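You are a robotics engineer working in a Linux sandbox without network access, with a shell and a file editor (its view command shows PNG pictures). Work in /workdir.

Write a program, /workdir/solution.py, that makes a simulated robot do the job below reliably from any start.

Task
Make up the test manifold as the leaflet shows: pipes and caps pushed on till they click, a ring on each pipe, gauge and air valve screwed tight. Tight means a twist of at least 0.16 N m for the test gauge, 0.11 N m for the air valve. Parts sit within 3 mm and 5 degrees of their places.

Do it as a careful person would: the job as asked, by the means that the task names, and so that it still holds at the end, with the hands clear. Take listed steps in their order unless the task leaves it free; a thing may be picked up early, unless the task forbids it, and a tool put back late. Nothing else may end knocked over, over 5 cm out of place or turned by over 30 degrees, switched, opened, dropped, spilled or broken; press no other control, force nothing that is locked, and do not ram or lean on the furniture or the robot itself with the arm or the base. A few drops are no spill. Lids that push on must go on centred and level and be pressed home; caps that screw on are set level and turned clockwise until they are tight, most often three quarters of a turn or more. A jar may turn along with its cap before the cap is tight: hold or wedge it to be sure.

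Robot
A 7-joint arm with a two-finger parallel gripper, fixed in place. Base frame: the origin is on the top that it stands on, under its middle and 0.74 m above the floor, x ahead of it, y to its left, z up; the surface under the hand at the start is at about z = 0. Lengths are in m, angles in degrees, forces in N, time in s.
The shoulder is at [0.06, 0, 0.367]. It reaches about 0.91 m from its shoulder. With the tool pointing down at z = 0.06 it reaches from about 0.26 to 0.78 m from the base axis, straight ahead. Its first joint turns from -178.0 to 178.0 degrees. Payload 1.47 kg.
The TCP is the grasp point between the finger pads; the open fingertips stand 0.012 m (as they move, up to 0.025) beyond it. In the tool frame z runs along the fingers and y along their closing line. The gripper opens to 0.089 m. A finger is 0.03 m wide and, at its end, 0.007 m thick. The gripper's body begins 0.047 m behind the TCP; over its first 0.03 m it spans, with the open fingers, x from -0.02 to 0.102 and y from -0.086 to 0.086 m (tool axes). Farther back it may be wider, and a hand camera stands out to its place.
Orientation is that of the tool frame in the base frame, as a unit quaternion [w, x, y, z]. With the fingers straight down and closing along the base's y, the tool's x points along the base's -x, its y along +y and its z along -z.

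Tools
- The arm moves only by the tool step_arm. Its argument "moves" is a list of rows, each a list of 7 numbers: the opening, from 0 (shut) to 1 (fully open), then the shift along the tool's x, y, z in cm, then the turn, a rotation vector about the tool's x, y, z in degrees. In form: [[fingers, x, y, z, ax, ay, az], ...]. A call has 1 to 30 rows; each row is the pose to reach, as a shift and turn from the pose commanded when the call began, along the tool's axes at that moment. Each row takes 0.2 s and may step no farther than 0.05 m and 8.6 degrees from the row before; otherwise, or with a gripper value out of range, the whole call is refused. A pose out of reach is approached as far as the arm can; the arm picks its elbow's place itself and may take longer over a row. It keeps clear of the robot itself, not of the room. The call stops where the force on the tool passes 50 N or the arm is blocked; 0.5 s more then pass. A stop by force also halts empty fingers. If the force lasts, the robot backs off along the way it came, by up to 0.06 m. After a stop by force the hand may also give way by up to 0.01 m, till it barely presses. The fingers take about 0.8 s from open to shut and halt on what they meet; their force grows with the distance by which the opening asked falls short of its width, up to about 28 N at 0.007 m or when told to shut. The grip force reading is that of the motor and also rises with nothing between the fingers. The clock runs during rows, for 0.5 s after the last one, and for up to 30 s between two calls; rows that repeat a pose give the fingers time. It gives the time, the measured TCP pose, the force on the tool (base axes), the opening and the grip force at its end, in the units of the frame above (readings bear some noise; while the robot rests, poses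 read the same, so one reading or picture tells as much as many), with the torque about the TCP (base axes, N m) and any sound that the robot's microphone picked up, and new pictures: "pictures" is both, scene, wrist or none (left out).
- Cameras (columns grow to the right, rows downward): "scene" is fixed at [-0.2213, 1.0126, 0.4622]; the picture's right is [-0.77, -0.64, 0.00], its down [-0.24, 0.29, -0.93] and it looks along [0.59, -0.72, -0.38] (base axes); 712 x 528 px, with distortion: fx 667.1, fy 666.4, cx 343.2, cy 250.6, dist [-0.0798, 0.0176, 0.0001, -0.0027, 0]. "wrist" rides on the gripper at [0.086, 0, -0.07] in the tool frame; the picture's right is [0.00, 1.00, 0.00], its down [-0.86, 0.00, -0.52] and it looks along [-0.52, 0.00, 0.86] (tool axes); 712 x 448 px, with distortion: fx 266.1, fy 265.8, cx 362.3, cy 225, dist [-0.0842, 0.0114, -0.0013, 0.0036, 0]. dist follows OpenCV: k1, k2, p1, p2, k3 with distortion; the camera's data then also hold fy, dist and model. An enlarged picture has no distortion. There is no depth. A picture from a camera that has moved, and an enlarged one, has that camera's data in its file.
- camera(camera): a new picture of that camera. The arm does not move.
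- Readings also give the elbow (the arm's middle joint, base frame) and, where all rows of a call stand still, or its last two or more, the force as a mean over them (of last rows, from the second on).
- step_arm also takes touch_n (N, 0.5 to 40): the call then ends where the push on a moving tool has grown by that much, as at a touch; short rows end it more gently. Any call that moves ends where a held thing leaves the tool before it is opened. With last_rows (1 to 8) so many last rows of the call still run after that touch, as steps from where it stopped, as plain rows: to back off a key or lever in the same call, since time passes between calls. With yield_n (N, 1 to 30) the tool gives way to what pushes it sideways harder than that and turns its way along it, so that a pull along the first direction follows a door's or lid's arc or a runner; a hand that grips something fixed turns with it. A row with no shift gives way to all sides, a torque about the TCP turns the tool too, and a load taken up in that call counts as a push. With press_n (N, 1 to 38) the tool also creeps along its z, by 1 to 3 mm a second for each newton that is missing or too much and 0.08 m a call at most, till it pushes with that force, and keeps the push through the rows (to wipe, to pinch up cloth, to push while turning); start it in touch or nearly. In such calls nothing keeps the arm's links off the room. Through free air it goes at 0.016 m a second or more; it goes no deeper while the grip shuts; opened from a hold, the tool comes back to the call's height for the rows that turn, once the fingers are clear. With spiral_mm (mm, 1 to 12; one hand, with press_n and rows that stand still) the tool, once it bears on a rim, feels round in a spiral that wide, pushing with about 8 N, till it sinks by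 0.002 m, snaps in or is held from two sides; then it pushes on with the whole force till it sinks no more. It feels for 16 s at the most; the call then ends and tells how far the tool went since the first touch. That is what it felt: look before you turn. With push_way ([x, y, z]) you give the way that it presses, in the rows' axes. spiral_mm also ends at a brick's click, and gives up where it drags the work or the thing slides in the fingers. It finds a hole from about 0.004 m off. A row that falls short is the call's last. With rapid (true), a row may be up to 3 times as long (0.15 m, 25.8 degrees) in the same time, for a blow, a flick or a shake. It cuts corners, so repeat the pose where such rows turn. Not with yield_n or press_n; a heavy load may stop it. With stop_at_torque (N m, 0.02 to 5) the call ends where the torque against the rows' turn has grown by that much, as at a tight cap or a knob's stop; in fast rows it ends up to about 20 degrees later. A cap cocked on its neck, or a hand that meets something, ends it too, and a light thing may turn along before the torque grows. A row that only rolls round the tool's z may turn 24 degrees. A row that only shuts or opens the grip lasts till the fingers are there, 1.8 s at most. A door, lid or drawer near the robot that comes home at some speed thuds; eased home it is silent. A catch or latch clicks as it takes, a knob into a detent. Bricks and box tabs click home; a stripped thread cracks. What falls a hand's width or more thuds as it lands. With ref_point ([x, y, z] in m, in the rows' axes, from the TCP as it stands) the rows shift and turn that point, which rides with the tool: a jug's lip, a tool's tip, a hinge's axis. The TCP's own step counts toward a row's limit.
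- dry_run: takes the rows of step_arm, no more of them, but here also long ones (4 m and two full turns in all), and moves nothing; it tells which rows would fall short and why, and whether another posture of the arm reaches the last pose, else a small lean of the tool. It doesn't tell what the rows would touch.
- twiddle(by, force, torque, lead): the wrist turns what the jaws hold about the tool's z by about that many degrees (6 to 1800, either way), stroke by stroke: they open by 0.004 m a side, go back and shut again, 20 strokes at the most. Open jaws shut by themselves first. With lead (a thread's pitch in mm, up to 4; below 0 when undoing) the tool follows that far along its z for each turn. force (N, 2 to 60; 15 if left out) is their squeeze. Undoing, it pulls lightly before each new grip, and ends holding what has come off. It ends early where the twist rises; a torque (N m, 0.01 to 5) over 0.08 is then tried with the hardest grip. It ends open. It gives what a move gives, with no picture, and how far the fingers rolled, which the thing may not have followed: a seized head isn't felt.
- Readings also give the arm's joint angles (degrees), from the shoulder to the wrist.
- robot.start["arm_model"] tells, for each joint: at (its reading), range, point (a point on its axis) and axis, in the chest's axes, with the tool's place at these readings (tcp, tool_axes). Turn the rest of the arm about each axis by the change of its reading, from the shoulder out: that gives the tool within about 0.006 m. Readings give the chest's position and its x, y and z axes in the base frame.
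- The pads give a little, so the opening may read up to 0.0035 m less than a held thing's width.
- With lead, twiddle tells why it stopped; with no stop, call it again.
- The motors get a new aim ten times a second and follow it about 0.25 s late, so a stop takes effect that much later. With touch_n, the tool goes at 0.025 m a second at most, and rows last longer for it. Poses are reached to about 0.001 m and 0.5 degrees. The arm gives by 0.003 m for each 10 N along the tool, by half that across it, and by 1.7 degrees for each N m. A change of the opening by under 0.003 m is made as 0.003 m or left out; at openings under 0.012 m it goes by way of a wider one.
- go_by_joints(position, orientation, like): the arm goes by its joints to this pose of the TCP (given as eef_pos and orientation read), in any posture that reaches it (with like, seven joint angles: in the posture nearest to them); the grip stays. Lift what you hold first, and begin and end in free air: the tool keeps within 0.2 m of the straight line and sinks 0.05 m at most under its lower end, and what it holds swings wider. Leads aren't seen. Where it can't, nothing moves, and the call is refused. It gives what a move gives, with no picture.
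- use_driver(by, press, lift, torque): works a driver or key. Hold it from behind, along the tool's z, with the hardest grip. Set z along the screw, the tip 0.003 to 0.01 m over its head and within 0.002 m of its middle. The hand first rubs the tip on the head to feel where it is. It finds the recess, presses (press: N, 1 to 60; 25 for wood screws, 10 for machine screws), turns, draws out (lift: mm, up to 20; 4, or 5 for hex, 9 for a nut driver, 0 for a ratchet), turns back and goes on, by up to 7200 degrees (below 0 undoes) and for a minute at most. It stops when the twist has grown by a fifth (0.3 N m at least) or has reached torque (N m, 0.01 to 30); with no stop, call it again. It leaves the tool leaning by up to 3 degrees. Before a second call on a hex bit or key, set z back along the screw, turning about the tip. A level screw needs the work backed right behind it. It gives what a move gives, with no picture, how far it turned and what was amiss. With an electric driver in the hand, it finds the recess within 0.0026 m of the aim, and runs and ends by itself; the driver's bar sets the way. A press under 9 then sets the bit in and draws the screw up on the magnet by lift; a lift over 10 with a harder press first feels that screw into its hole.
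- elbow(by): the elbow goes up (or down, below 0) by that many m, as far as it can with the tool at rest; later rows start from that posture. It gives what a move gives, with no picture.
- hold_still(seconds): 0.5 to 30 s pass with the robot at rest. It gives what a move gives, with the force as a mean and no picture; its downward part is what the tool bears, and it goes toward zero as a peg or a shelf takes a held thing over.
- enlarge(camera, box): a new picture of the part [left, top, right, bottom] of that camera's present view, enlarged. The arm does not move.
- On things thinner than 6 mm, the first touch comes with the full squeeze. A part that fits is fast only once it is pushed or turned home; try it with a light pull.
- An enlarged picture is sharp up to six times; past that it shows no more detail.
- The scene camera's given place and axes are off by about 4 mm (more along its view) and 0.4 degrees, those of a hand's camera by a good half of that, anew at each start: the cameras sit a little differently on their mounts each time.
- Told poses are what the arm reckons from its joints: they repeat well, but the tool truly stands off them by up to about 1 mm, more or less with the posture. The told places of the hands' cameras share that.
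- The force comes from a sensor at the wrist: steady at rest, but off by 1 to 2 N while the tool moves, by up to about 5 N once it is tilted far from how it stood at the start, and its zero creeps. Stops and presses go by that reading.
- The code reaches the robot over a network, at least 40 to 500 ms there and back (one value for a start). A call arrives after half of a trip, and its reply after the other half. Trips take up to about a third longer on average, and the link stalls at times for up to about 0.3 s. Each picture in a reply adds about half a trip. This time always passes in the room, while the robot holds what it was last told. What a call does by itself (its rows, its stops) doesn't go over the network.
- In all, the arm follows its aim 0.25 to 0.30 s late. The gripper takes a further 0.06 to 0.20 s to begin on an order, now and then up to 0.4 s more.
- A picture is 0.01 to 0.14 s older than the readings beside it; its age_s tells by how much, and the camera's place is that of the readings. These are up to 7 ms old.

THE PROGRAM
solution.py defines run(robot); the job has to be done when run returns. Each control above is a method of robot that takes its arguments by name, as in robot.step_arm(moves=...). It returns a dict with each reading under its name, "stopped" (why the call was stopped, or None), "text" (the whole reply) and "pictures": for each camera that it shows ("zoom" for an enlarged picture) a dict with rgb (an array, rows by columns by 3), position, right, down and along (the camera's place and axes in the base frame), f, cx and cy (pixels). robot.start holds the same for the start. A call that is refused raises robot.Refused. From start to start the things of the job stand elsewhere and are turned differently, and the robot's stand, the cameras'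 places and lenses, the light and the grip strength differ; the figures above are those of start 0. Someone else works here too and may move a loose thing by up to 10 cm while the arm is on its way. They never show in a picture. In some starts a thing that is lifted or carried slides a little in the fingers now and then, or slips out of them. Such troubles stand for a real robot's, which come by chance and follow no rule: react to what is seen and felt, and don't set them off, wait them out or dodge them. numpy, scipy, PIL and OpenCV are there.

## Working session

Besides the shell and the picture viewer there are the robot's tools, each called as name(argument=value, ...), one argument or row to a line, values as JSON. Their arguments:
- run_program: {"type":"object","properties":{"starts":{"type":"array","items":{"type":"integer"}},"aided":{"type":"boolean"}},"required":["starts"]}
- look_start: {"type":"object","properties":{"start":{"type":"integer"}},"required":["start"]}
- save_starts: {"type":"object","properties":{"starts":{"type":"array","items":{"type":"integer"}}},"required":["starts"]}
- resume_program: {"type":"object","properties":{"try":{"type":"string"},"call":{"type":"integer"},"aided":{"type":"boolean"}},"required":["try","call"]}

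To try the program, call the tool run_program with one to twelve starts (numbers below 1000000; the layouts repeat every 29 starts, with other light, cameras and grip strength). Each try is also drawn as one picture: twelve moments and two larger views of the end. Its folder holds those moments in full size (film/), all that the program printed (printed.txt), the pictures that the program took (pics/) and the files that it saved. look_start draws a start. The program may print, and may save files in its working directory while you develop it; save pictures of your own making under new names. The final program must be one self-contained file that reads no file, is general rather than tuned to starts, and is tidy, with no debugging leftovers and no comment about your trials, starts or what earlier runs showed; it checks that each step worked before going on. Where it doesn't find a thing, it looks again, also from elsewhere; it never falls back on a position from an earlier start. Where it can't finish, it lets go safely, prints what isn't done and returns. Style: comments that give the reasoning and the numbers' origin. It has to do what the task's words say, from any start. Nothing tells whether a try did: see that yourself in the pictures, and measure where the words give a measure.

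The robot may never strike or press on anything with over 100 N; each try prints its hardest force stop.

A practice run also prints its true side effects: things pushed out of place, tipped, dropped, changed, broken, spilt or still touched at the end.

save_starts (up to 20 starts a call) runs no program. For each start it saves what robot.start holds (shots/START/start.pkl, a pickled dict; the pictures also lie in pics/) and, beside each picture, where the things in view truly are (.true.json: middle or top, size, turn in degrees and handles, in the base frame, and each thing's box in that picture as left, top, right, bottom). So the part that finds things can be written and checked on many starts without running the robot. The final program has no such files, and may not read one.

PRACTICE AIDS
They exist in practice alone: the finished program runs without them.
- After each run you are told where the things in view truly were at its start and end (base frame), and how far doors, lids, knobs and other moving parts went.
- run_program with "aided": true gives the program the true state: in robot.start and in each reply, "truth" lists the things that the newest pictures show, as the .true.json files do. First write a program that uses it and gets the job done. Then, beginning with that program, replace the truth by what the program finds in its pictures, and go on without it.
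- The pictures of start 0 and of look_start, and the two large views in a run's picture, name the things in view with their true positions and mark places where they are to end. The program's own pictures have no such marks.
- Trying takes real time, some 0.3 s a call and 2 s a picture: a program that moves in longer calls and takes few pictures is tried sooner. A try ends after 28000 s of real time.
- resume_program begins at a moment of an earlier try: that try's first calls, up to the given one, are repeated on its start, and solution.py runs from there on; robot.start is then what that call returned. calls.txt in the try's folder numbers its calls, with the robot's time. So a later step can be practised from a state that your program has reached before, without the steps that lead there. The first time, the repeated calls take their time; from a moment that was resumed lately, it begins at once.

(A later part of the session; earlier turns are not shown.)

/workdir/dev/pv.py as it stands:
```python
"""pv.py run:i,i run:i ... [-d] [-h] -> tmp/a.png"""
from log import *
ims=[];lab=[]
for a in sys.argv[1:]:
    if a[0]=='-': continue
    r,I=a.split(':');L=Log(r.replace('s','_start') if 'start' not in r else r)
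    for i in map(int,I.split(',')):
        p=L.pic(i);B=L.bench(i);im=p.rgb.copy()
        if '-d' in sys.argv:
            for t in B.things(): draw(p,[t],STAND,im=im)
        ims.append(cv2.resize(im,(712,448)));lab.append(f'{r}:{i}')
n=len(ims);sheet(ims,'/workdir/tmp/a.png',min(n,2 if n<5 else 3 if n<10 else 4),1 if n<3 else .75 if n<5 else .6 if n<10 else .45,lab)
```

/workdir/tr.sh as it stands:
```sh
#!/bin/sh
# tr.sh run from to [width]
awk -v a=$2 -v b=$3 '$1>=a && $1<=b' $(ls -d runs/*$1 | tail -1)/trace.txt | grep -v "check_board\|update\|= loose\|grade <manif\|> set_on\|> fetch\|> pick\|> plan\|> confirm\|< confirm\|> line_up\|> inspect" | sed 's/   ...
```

```bash
cd /workdir && ./tr.sh 027_start76 58 72 150 | grep -v "> sink\|> holds\|> sight" | cut -c1-130; echo; ./tr.sh 027_start76 474 500 150 | grep -v "> sink\|> holds\|> sight" | cut -c1-130 | head -30;  export OMP_NUM_THREADS=1 OPENBLAS_NUM_THREADS=1; cd dev; timeout 200 python pv.py 027s76:13,14,15 027s81:15,16,20
```

```text
58 . 2r [ 0.5 -0.01 -0.04] [359.3 282.2 152.6] F [-0.5 -0.2 -0.7] Tz -0.05 w 52.2 
58 < line_up P[359.5 282.3 127.6]z[-0.71 0.06 -0.71]x-10
58 > start_thread [test gauge (-65, 40)] P[359.5 282.3 127.6]z[-0.71 0.06 -0.71]x-10
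59 . 2r [ 0.5 0. -0. ] [359.3 282.2 152.5] F [-0.5 -0.1 -1. ] Tz -0.06 w 52.2 
60 . 23r [ 0.5 2.47 -0. ] {'touch_n': 4} [359.5 282.4 120.4] F [-1.2 0.1 0.7] Tz 0.01 w 52.2 STOP  22: touch 
60 < sink 0.007
61 . 3r [0.5 0.09 7.07] [358.6 279.5 120.5] F [-3.4 -0.5 4.6] Tz 0.04 w 52.2 
62 . 4r [ 0.5 -0.11 0. ] [358.6 279.2 121.4] F [-1. 0.1 -0.5] Tz 0.0 w 52.2 
63 . 4r [ 0.5 -0.11 0. ] [358.4 279.1 122.1] F [-0.7 0.2 -0.6] Tz -0.04 w 52.2 
64 . 4r [ 0.5 -0.11 0. ] [358.4 279.3 124. ] F [-0.7 0. -0.7] Tz -0.05 w 52.2 
64 < holds_fast False
65 . 3r [ 0.5 0.28 -8.48] [359.6 283.4 120.8] F [-0.8 -0.1 -0.5] Tz -0.02 w 52.2 
66 . 2r [ 0.5 -0.79 0. ] [359.2 282.9 131.2] F [-0.6 0.1 -0.8] Tz -0.02 w 52.2 
67 . 2r [ 0.5 -0.11 1.37] [361.3 282.2 131.6] F [-0.5 -0.1 -0.6] Tz -0.03 w 52.2 
68 . 10r [ 0.5 0.96 -0. ] {'touch_n': 4} [360.6 282.3 120.9] F [-0.7 0. 0.7] Tz -0.01 w 52.2 STOP  10: touch 
68 < sink 0.007
69 . 3r [0.5 0.09 7.05] [360. 279.1 120.9] F [-1.8 -0.8 3.6] Tz 0.03 w 52.2 
70 . 4r [ 0.5 -0.11 -0. ] [359.9 279. 121.9] F [-0.6 0. -0.8] Tz -0.02 w 52.2 
71 . 4r [ 0.5 -0.11 -0. ] [359.7 278.9 122.5] F [-0.3 0.1 -0.7] Tz 0.0 w 52.2 
72 . 4r [ 0.5 -0.11 -0. ] [359.6 279.1 124.3] F [-0.4 -0. -0.7] Tz -0.03 w 52.2 
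72 < holds_fast False

474 . 2r [ 0.5 -0. -0. ] [360. 283.6 152.2] F [-0.7 0.3 -0.3] Tz 0.02 w 52.2 
475 . pic 51 [176, 110, 431, 271]
475 < sight_in (P[344. 281.9 94.5]z[ 0. -0. 1.]x-98 [344.4 283.2 69.7])
475 INHAND test gauge true-prior [-0.3 -0.3 0.1] true-fit [-1.1 1.2 0.5] tilt 0 fit 0 pic 51
476 . 2r [ 0.5 -0.03 0.01] [360.9 284.6 152.1] F [-0.7 0.3 -0.5] Tz 0.04 w 52.2 
476 < line_up P[360.3 285.1 127.5]z[-0.75 -0.25 -0.61]x-34
476 > start_thread [test gauge (-65, 40)] P[360.3 285.1 127.5]z[-0.75 -0.25 -0.61]x-34
477 . 2r [0.5 0. 0. ] [360.9 284.5 152.1] F [-0.8 0.2 -0.3] Tz 0.0 w 52.2 
478 . 23r [0.5 2.15 0. ] {'touch_n': 4} [360.5 285.4 120.2] F [-0.5 0. 0.9] Tz 0.02 w 52.2 STOP  22: touch 
478 < sink 0.007
479 . 3r [0.5 0.13 6.13] [360.4 282.1 120.3] F [-2.3 -1. 3.7] Tz 0.08 w 52.2 
480 . 4r [ 0.5 -0.09 0. ] [360.4 282.1 120.3] F [-0.2 1. -3.1] Tz -0.02 w 52.2 
481 . 4r [ 0.5 -0.09 0. ] [360.4 282.1 120.4] F [ 1.3 1.6 -8.2] Tz 0.02 w 52.2 
482 . 3r [0.5 0.12 0. ] [360.4 282.1 120.3] F [ 0. 0. -1.] Tz 0.03 w 52.2 
482 < holds_fast True
482 < start_thread True
482 < insert P[360.4 282.1 127.5]z[-0.78 -0.12 -0.61]x-44
483 . 2r [ 0.5 0.01 -0.08] [360.4 282.1 120.3] F [-0.6 0. 0.1] Tz 0.01 w 52.2 
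484 . 2r [ 0.72 0. -0. ] [360.4 282.1 120.3] F [-0.6 0.2 0.3] Tz 0.02 w 64.0 
485 . 4r [ 0.72 -1.77 -0. ] [363.7 293.6 141.8] F [-0.8 -0.1 0.2] Tz -0.01 w 64.0 
486 . 4r [ 0.72 -1.72 -0. ] [363.5 293.5 170.4] F [-0.7 -0.3 0.4] Tz -0.05 w 64.0 
486 > secure [test gauge (-65, 40)]
486 > look [343.9 283.4 102.4] 0.070 0.220 45 -135.040
487 . J[45 27 -1 94 0 91 0] [377.1 315.8 243.9] F [-0.2 0. 0.6] Tz 0.0 w 64.0 
488 . 2r [ 0.72 -0.01 -0. ] [377.1 315.7 243.6] F [-0.2 0. 0.4] Tz 0.0 w 64.0 
489 . pic 52 [257, 53, 470, 187]
490 . pic 53 [189, 0, 523, 210]
490 grade <test gauge [344.6 283.5 62.2] tilt0.0 yaw-107.5> 0.77
490 < inspect <test gauge [-64.8 39.8 62.2] tilt0.0 yaw-16.8>
490 > screw [test gauge (-65, 40)]
```

View /workdir/tmp/a.png

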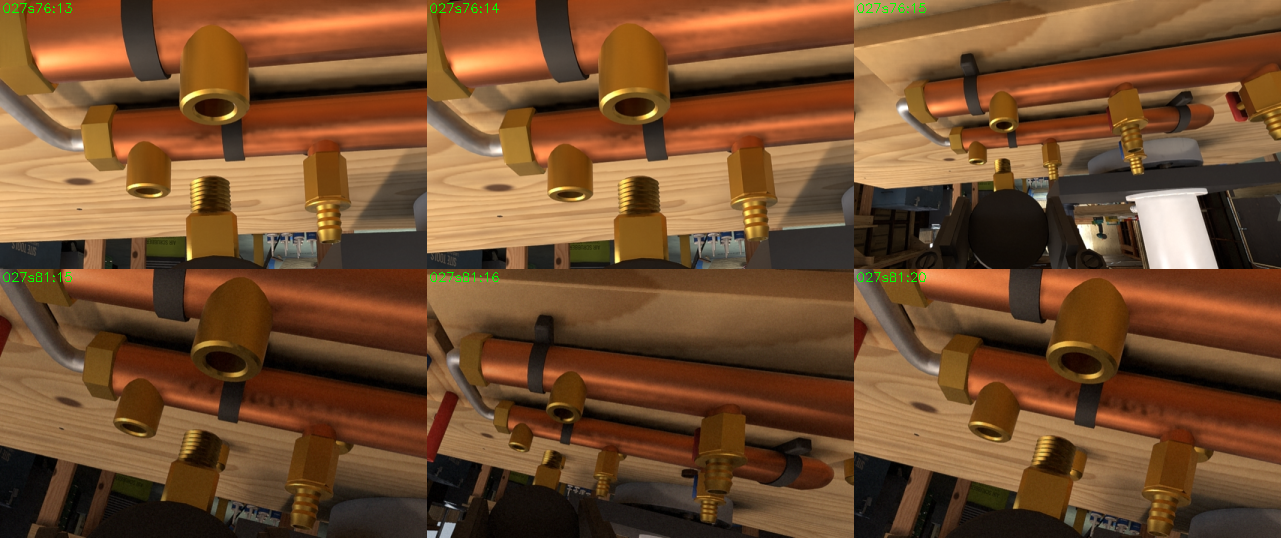

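```bash
cd /workdir && ls && ls src dev && wc -l src/*.py && cat build.sh two.sh tr.sh
```

```text
build.sh
dev
mont.py
pics
runs
short.sh
shots
solution.py
src
start0
tmp
tr.sh
two.sh
dev:
base.py
bm.py
c1.py
close.py
data.py
dbg.py
det.py
dims.py
drop.py
dry.py
e1.py
e10.py
e2.py
e3.py
e4.py
e5.py
e6.py
e7.py
e8.py
e9.py
ed.py
fake.py
hv.py
inh.py
ins.py
layouts.py
lib.py
log.py
mc.py
pk.py
pl.py
pv.py
ringset.py
rs.py
stress.py
tru.py
view.py
vis.py

src:
00_head.py
10_geom.py
20_kin.py
30_world.py
35_shapes.py
40_arm.py
50_eye.py
55_fit.py
60_bench.py
70_plan.py
80_scout.py
90_job.py
    29 src/00_head.py
    90 src/10_geom.py
   133 src/20_kin.py
    80 src/30_world.py
   167 src/35_shapes.py
   220 src/40_arm.py
   158 src/50_eye.py
   256 src/55_fit.py
   139 src/60_bench.py
   238 src/70_plan.py
   217 src/80_scout.py
   343 src/90_job.py
  2070 total
#!/bin/sh
# build.sh [extra files]: solution.py = src/*.py + extras
cd /workdir; cat src/*.py > dev/lib.py; cat src/*.py "$@" > solution.py
#!/bin/bash
# two.sh script args...: runs script on half of the args in each of two processes
export OMP_NUM_THREADS=1 OPENBLAS_NUM_THREADS=1; s=$1; shift; a=("$@"); h=$(( (${#a[@]}+1)/2 ))
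timeout ${T:-560} python $s "${a[@]:0:$h}" > tmp/a.txt 2>&1 & timeout ${T:-560} python $s "${a[@]:$h}" > tmp/b.txt 2>&1; wait; cat tmp/a.txt tmp/b.txt
#!/bin/sh
# tr.sh run from to [width]
awk -v a=$2 -v b=$3 '$1>=a && $1<=b' $(ls -d runs/*$1 | tail -1)/trace.txt | grep -v "check_board\|update\|= loose\|grade <manif\|> set_on\|> fetch\|> pick\|> plan\|> confirm\|< confirm\|> line_up\|> inspect" | sed 's/  */ /g; s/ cpu[0-9]*//; s/stopped in row//' | cut -d' ' -f2,4- | cut -c1-${4:-130}
```

```bash
cd /workdir && cat src/00_head.py src/90_job.py
```

```text
"""Make up the test manifold: gauge, air valve, red pipes, blue pipes, rings, caps.

That is the leaflet's order. The hand camera surveys the bench; each part is
measured from close by, taken with a grip that is planned together with its
fitting, measured again in the fingers, fitted by feel, and then checked.

Lengths are in m, forces in N and angles in degrees, except joint vectors (rad).
A pose is a 4 x 4 matrix in the base frame. Sizes of the parts, the board and the
hand are measured off enlarged pictures, unless the data sheet is named.
"""
import contextlib
import heapq
import itertools
from collections import namedtuple
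from functools import cached_property, lru_cache

import cv2
import numpy as np
from scipy.spatial.transform import Rotation
from scipy.stats import qmc

MM = 0.001
X, Y, Z = np.eye(3)


class Setback(Exception):
    """A step did not work; it may be tried again after a fresh look."""


# ---------------------------------------------------------------- the job

TIGHT = {GAUGE: 0.16, VALVE: 0.11}      # N m, from the task
# For screwing, a part is taken from above: (closing line, width, height of the tips on the
# part, opening that lets the fingers go round it), in mm.
SCREW_HOLDS = {GAUGE: (Y, 24, 44, 75), VALVE: (Y, 18, 15, 32)}
PITCH = 1.41 * MM                       # 18 threads an inch
# A thread finds its port from 1 mm off. The picture is twice as sure across the pads (y) as along them.
TRIAL_PLACES = MM * np.array(sorted(((1.2 * (column + row / 2), row, 0) for row in (0, 1, -1) for column in range(-4, 5)),
                                    key=lambda place: np.hypot(place[0], 2 * place[1]))[:15])
FIRMEST = 38                            # push fits take up to 35 N; the arm stops at 50


class Job:
    def __init__(self, robot):
        self.scout = Scout(robot)
        self.arm, self.bench = self.scout.arm, self.scout.bench
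        self.planner = Planner(self.arm, self.bench)
        self.grip = None        # how the part in the fingers is held
        self.source = None      # the reach at which it was taken
        self.unloaded = None    # the force reading just before a push, since its zero creeps
        self.is_home = False    # whether the last push took its part home

    def come_over(self, reach, rise):
        """Goes to the top of a reach's way, in a posture that also gets to its bottom."""
        top, bottom = (lifted(reach.tool, height, reach.way) for height in (rise, -5 * MM))
        found = self.arm.posture_for([top, bottom])
        if not found:
            raise Setback("a pose is out of reach")
        self.arm.travel(top, found[0])

    def rise(self, height, way=Z):
        """Straight out, after which the arm is free and its reading is its aim."""
        self.arm.nudge(height * way, speed=0.06)
        self.arm.aim = self.arm.pose

    def feel_down(self, tool):
        """Down to a pose unless something is in the way. A stop takes effect 0.25 s
        late, which at this speed adds 7 N."""
        return self.arm.line(tool, speed=0.008, touch_n=4)

    def downward(self):
        """The vertical in the tool's axes."""
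        return (-self.arm.aim[2, :3]).tolist()

    # -- taking and leaving parts

    def pick(self, part, reach):
        shape, grip, rise = part.shape, reach.grip, rise_of(part.shape)
        self.arm.jaws(opening_for(grip.width))
        self.planner.failed.append(reach.tool)
        self.come_over(reach, rise)
        tool = self.scout.confirm(part).pose @ inverse(part.pose) @ reach.tool
        self.arm.line(lifted(tool, rise, reach.way))
        self.bench.replace(part, None)
        try:
            if not self.arm.line(tool, touch_n=5):
                raise Setback(f"the hand was stopped on its way down to the {shape.name}")
            if not self.arm.squeeze(grip.width):
                self.arm.jaws(opening_for(grip.width))
                raise Setback(f"the fingers did not close on the {shape.name}")
            self.planner.failed.pop()
            self.grip = grip._replace(tool=grip.tool @ inverse(tool) @ self.arm.pose)
            self.source = reach._replace(tool=tool)
            self.arm.load = np.c_[apply(inverse(grip.tool), shape.spots[:40]), np.full(40, 5 * MM)]
        finally:
            self.rise(rise, reach.way)

    def put_down(self, shape, reach):
        self.come_over(reach, rise_of(shape))
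        if self.arm.line(lifted(reach.tool, 15 * MM), touch_n=5):
            self.feel_down(lifted(reach.tool, -2 * MM))
        self.arm.jaws(opening_for(reach.grip.width))
        self.bench.loose.append(on_bench(shape, reach.tool @ inverse(reach.grip.tool)))
        self.rise(rise_of(shape))

    def make_room(self, shape):
        """Puts aside the part that is nearest to one which cannot be taken, within the hand's span."""
        neighbours = [(flat_distance(centre_of(part), centre_of(other)), other)
                      for part in self.bench.all(shape) for other in self.bench.all(*KIT) if other is not part]
        for distance, other in sorted(neighbours, key=lambda pair: pair[0]):
            for pickup, lay_down in self.planner.removals(other) if distance < 0.09 else []:
                self.pick(other, pickup)
                return self.put_down(other.shape, lay_down)
        raise Setback(f"no {shape.name} is found that the hand can take")

    def fetch(self, step):
        """Ends with the step's part in the fingers, held so that it can be fitted."""
        for _ in range(4):
            for part in self.scout.locate(step.shape):
                pickup, lay_down = self.planner.plan(part, step)
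                if pickup:
                    self.pick(part, pickup)
                    if not lay_down:
                        return
                    self.put_down(step.shape, lay_down)
                    break
            else:
                self.make_room(step.shape)
        raise Setback(f"the {step.shape.name} does not come to lie so that it can be fitted")

    # -- fitting

    def line_up(self, step):
        """Sets the held part upright over its place. Gives the tool pose at which they meet."""
        for _ in range(4):
            part, mouth = self.scout.sight_in(step, inverse(self.grip.tool))
            self.grip = self.grip._replace(tool=inverse(part) @ self.arm.pose)
            foot, axis = part[:3, 3], part[:3, 2]
            meeting = shift(mouth - foot) @ swing(axis, Z, foot) @ self.arm.pose
            self.arm.line(lifted(meeting, STAND_OFF), speed=0.05)
            if flat_distance(mouth, foot) < 2.5 * MM and angle_between(axis, Z) < 2.5:
                return meeting
        raise Setback(f"the {step.shape.name} cannot be lined up")

    def holds_fast(self):
        """Whether the held part resists a light pull. Each step adds 3 to 5 N; 15 N would lift the board."""
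        level = self.arm.pose[2, 3]
        for _ in range(8):
            self.arm.nudge(1.5 * MM * Z, speed=0.01, settle=3)
            if self.arm.force[2] < self.unloaded[2] - 3.5:
                return self.arm.nudge(-2 * MM * Z, speed=0.01)
            if self.arm.pose[2, 3] > level + 2 * MM:
                break
        return False

    def sink(self, step, meeting):
        """Feels down past the pose at which the parts meet, and tells how deep it got. If the
        part rubs on the mouth's edge, the hand gives way, and a second go takes it in."""
        for _ in range(2):
            self.feel_down(lifted(self.arm.aim, meeting[2, 3] - travel_of(step) - 2 * MM - self.arm.aim[2, 3]))
            depth = meeting[2, 3] - self.arm.pose[2, 3]
            if not MM < depth < 5.5 * MM:
                break
        return depth

    def start_thread(self, step, meeting):
        """Tries place after place, lifting in between: a foot that is dragged over the rim
        cocks the part in the fingers. Tells whether the thread has caught."""
        sideways = axes_from(meeting[:3, 1], Z)
        for offset in TRIAL_PLACES:
            aside = shift(sideways @ offset) @ meeting
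            self.arm.line(lifted(aside, self.arm.aim[2, 3] - aside[2, 3]))
            depth = self.sink(step, meeting)
            if depth > 4 * MM:
                unturned = self.arm.aim
                foot = (self.arm.pose @ inverse(self.grip.tool))[:3, 3]
                self.arm.line(turn(Z, -FIRST_TURN, foot) @ lifted(unturned, -MM), speed=0.02)
                if self.holds_fast():
                    return True
                self.arm.line(turn(Z, 2, foot) @ unturned, speed=0.02)
            self.rise(max(depth, 0) + 4 * MM)
        return False

    def slip_over(self, step, meeting, spiral):
        """Tells whether a pipe, ring or cap got onto its counterpart: it grips that, or has sunk
        farther than it may tip or slide in the fingers, and not gone so far aside as to miss it."""
        if self.sink(step, meeting) > 9 * MM:
            return True
        self.arm.follow([self.arm.aim] * 2, press_n=8, spiral_mm=spiral, push_way=self.downward())
        if meeting[2, 3] - self.arm.pose[2, 3] > 9 * MM > flat_distance(meeting[:3, 3], self.arm.pose[:3, 3]):
            self.sink(step, meeting)
            return True
        return self.holds_fast()

    def insert(self, step):
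        """Gets the held part's foot into, or over, its mouth. Gives the tool pose at which they met."""
        fitting = self.planner.fitting(step, self.grip) or self.planner.fitting(step, self.grip, any_way=True)
        if not fitting:
            raise Setback(f"there is no room to fit the {step.shape.name} as it is held")
        self.planner.failed.append(fitting.tool)
        self.come_over(fitting, travel_of(step) + STAND_OFF)
        # A ring that has missed is tipped in the fingers; it has to be laid down and taken anew.
        for spiral in (4,) if step.shape is RING else (4, 7):
            meeting = self.line_up(step)
            self.unloaded, self.arm.clicked = self.arm.force, False
            if self.start_thread(step, meeting) if step.shape in TIGHT else self.slip_over(step, meeting, spiral):
                self.planner.failed.pop()
                return lifted(self.arm.pose, meeting[2, 3] - self.arm.pose[2, 3])
            self.rise(meeting[2, 3] + STAND_OFF - self.arm.pose[2, 3])
            self.scout.check_board(Thing(step.shape, self.arm.pose @ inverse(self.grip.tool)))
        raise Setback(f"the {step.shape.name} does not go on")

    def push(self, most):
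        """Bears down in steps of about 5 N, up to `most`. The part is home at a click, or at the
        firmest push. The arm also bends sideways, by 0.15 mm a newton (data sheet)."""
        lowest = self.arm.pose[2, 3] - 20 * MM
        for _ in range(20):
            load = self.arm.force - self.unloaded
            self.is_home = self.arm.clicked or load[2] > FIRMEST
            if self.is_home or load[2] > most or self.arm.pose[2, 3] < lowest:
                return
            self.arm.nudge(np.r_[0.15 * load[:2], -2] * MM, speed=0.005, settle=2)

    def set_on(self, step):
        """Puts the held part on, as far as the fingers' friction can take it, and lets go."""
        end = lifted(self.insert(step), -travel_of(step))
        if step.shape in (*PIPES, CAP):
            self.push(7)        # one step more, and the part may slide in the fingers
        self.bench.fitted[step] = Thing(step.shape, inverse(self.bench.board) @ end @ inverse(self.grip.tool))
        self.arm.line(self.arm.pose, speed=0.02)        # takes the push off
        self.arm.jaws(opening_for(self.grip.width))
        self.rise(0.025, way_out(self.arm.pose))
        self.rise(travel_of(step) + 0.02)

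    def press_home(self, part):
        """Presses on a part's top with the shut fingers, which cannot slide as a grip does."""
        top = apply(self.bench.board @ part.pose, 2 * part.shape.middle)
        self.arm.jaws(0)
        reaches = [Reach(0, pose_of(leaning(azimuth, 0), top + fingertip(0) * Z), SHUT)
                   for azimuth in range(0, 360, 30)]
        reach = next(self.planner.workable(reaches, STAND + solids_of(self.bench.loose), 0.04), None)
        if not reach:
            raise Setback(f"the {part.shape.name} cannot be reached from above")
        self.come_over(reach, 0.04)
        self.arm.line(lifted(reach.tool, 6 * MM), settle=3, touch_n=4)
        self.unloaded, self.arm.clicked = self.arm.force, False
        self.feel_down(lifted(reach.tool, -3 * MM))
        self.push(FIRMEST)
        self.rise(0.05)

    def roll(self, degrees, pitch=0.0, pace=8, **options):
        """Turns clockwise about the tool's z, by `pace` degrees a row, following a thread."""
        angles = np.linspace(0, degrees, int(abs(degrees) / pace) + 2)[1:]
        poses = [self.arm.aim @ turn(Z, angle) @ shift(pitch * angle / 360 * Z) for angle in angles]
        return self.arm.follow(poses + poses[-1:] * 3, **options)

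    def screw(self, step):
        """Turns a part in, by half turns, and tightens it to 1.6 times the twist that is asked."""
        across, width, height, wide = SCREW_HOLDS[step.shape]
        part = moved(self.bench.fitted[step], self.bench.board)
        part = moved(part, swing(part.pose[:3, 2], Z, part.pose[:3, 3]))
        grip = Grip(pose_of(axes_from(across, -Z), (height * MM + fingertip(width * MM)) * Z), width * MM)
        self.arm.jaws(wide * MM)
        starts = []
        for angle in range(0, 360, min(step.shape.fold, 180)):
            tool = part.pose @ turn(Z, angle) @ grip.tool
            found = self.arm.posture_for([lifted(tool, 0.06), tool], lambda q: 2 * np.abs(q[:, 6] + 1))
            if found:
                starts.append((found[1], angle, tool, found[0]))
        if not starts:
            raise Setback(f"the {step.shape.name} cannot be reached from above")
        _, _, tool, posture = min(starts)
        self.arm.travel(lifted(tool, 0.06), posture)
        # Unless it stands as it should from here too, it is cocked, and counts as loose again.
        fitted = self.bench.fitted.pop(step)
        tool = self.scout.confirm(part).pose @ inverse(part.pose) @ tool
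        self.bench.fitted[step] = fitted
        self.arm.line(lifted(tool, 0.06))
        if not self.arm.line(tool, touch_n=5):
            raise Setback(f"the hand met something on its way down to the {step.shape.name}")
        try:
            for _ in range(12):         # twice what the thread's three turns take
                self.arm.rest()
                unloaded = self.arm.torque[2]
                if not self.arm.squeeze(grip.width):
                    raise Setback(f"the fingers did not close on the {step.shape.name}")
                stroke = min(180, 110 - np.degrees(self.arm.posture[6]))
                if not self.roll(stroke, PITCH, 6, stop_at_torque=0.09) or self.arm.torque[2] - unloaded > 0.08:
                    for _ in range(20):
                        self.roll(2, PITCH)
                        if self.arm.torque[2] - unloaded > 1.6 * TIGHT[step.shape]:
                            return
                self.arm.jaws(wide * MM)
                if self.arm.posture[6] > np.radians(20):
                    self.roll(-180, pace=18)
            del self.bench.fitted[step]
            raise Setback(f"the {step.shape.name} does not get tight")
        finally:
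            self.arm.jaws(wide * MM)
            self.rise(0.07)

    def secure(self, step):
        """Makes a part that stands on its place fast. Tells whether it then sits as it should."""
        part = self.scout.inspect(step)
        if part and step.shape in TIGHT:
            self.screw(step)
            part = self.scout.inspect(step)
        elif part and step.shape is not RING and not self.is_home:
            self.press_home(part)
            part = self.is_home and self.scout.inspect(step)
        # The task allows 3 mm, and a height from one slanted picture is unsure by as much.
        return bool(part) and abs(part.pose[2, 3] - step.home * MM) < 6 * MM

    # -- the steps, and what is done when one fails

    def clear_hand(self, shape):
        """Gets the hand up and empty: a held part goes onto free bench, or else back where it was."""
        self.rise(np.clip(0.22 - self.arm.pose[2, 3], 0.01, 0.1))
        if self.arm.load is not None:
            self.put_down(shape, next(self.planner.lay_downs(shape, self.grip), self.source))

    def regroup(self, step):
        """After a setback: frees the hand, and looks afresh at the board and at where it happened."""
        below = self.arm.pose[:3, 3]
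        try:
            self.clear_hand(step.shape)
        except Setback:
            below = self.arm.pose[:3, 3]
        if self.arm.load is None:
            self.is_home = False
            self.scout.find_board()
            # A part that left the fingers over its place may have stayed on it.
            is_over = flat_distance(below, (self.bench.board @ at(*step.place))[:3, 3]) < 0.06
            if not (is_over and self.scout.inspect(step)):
                self.scout.look_round(below, step.shape)

    def complete(self, step):
        for _ in range(8):
            try:
                if step not in self.bench.fitted:
                    if self.arm.load is None:
                        self.fetch(step)
                    self.set_on(step)
                if self.secure(step):
                    return
                raise Setback(f"the {step.shape.name} does not sit right")
            except Setback as trouble:
                print(f"{step.shape.name}: {trouble}")
                with contextlib.suppress(Setback):
                    self.regroup(step)
        raise Setback(f"the {step.shape.name} could not be fitted")

    def let_go(self):
        """The last resort for a part that is still held: straight down till it touches, and open."""
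        if self.arm.load is not None:
            self.feel_down(lifted(self.arm.pose, -self.arm.pose[2, 3]))
            self.arm.jaws(opening_for(self.grip.width))
            self.rise(0.1)


def run(robot):
    job, left = Job(robot), list(STEPS)
    try:
        job.scout.explore()
        while left:
            job.complete(left[0])
            left.pop(0)
        print("The manifold is made up.")
    except Setback as trouble:
        with contextlib.suppress(Setback):
            job.let_go()
        print(f"Stopped: {trouble}. Not done: {', '.join(step.shape.name for step in left)}.")
```

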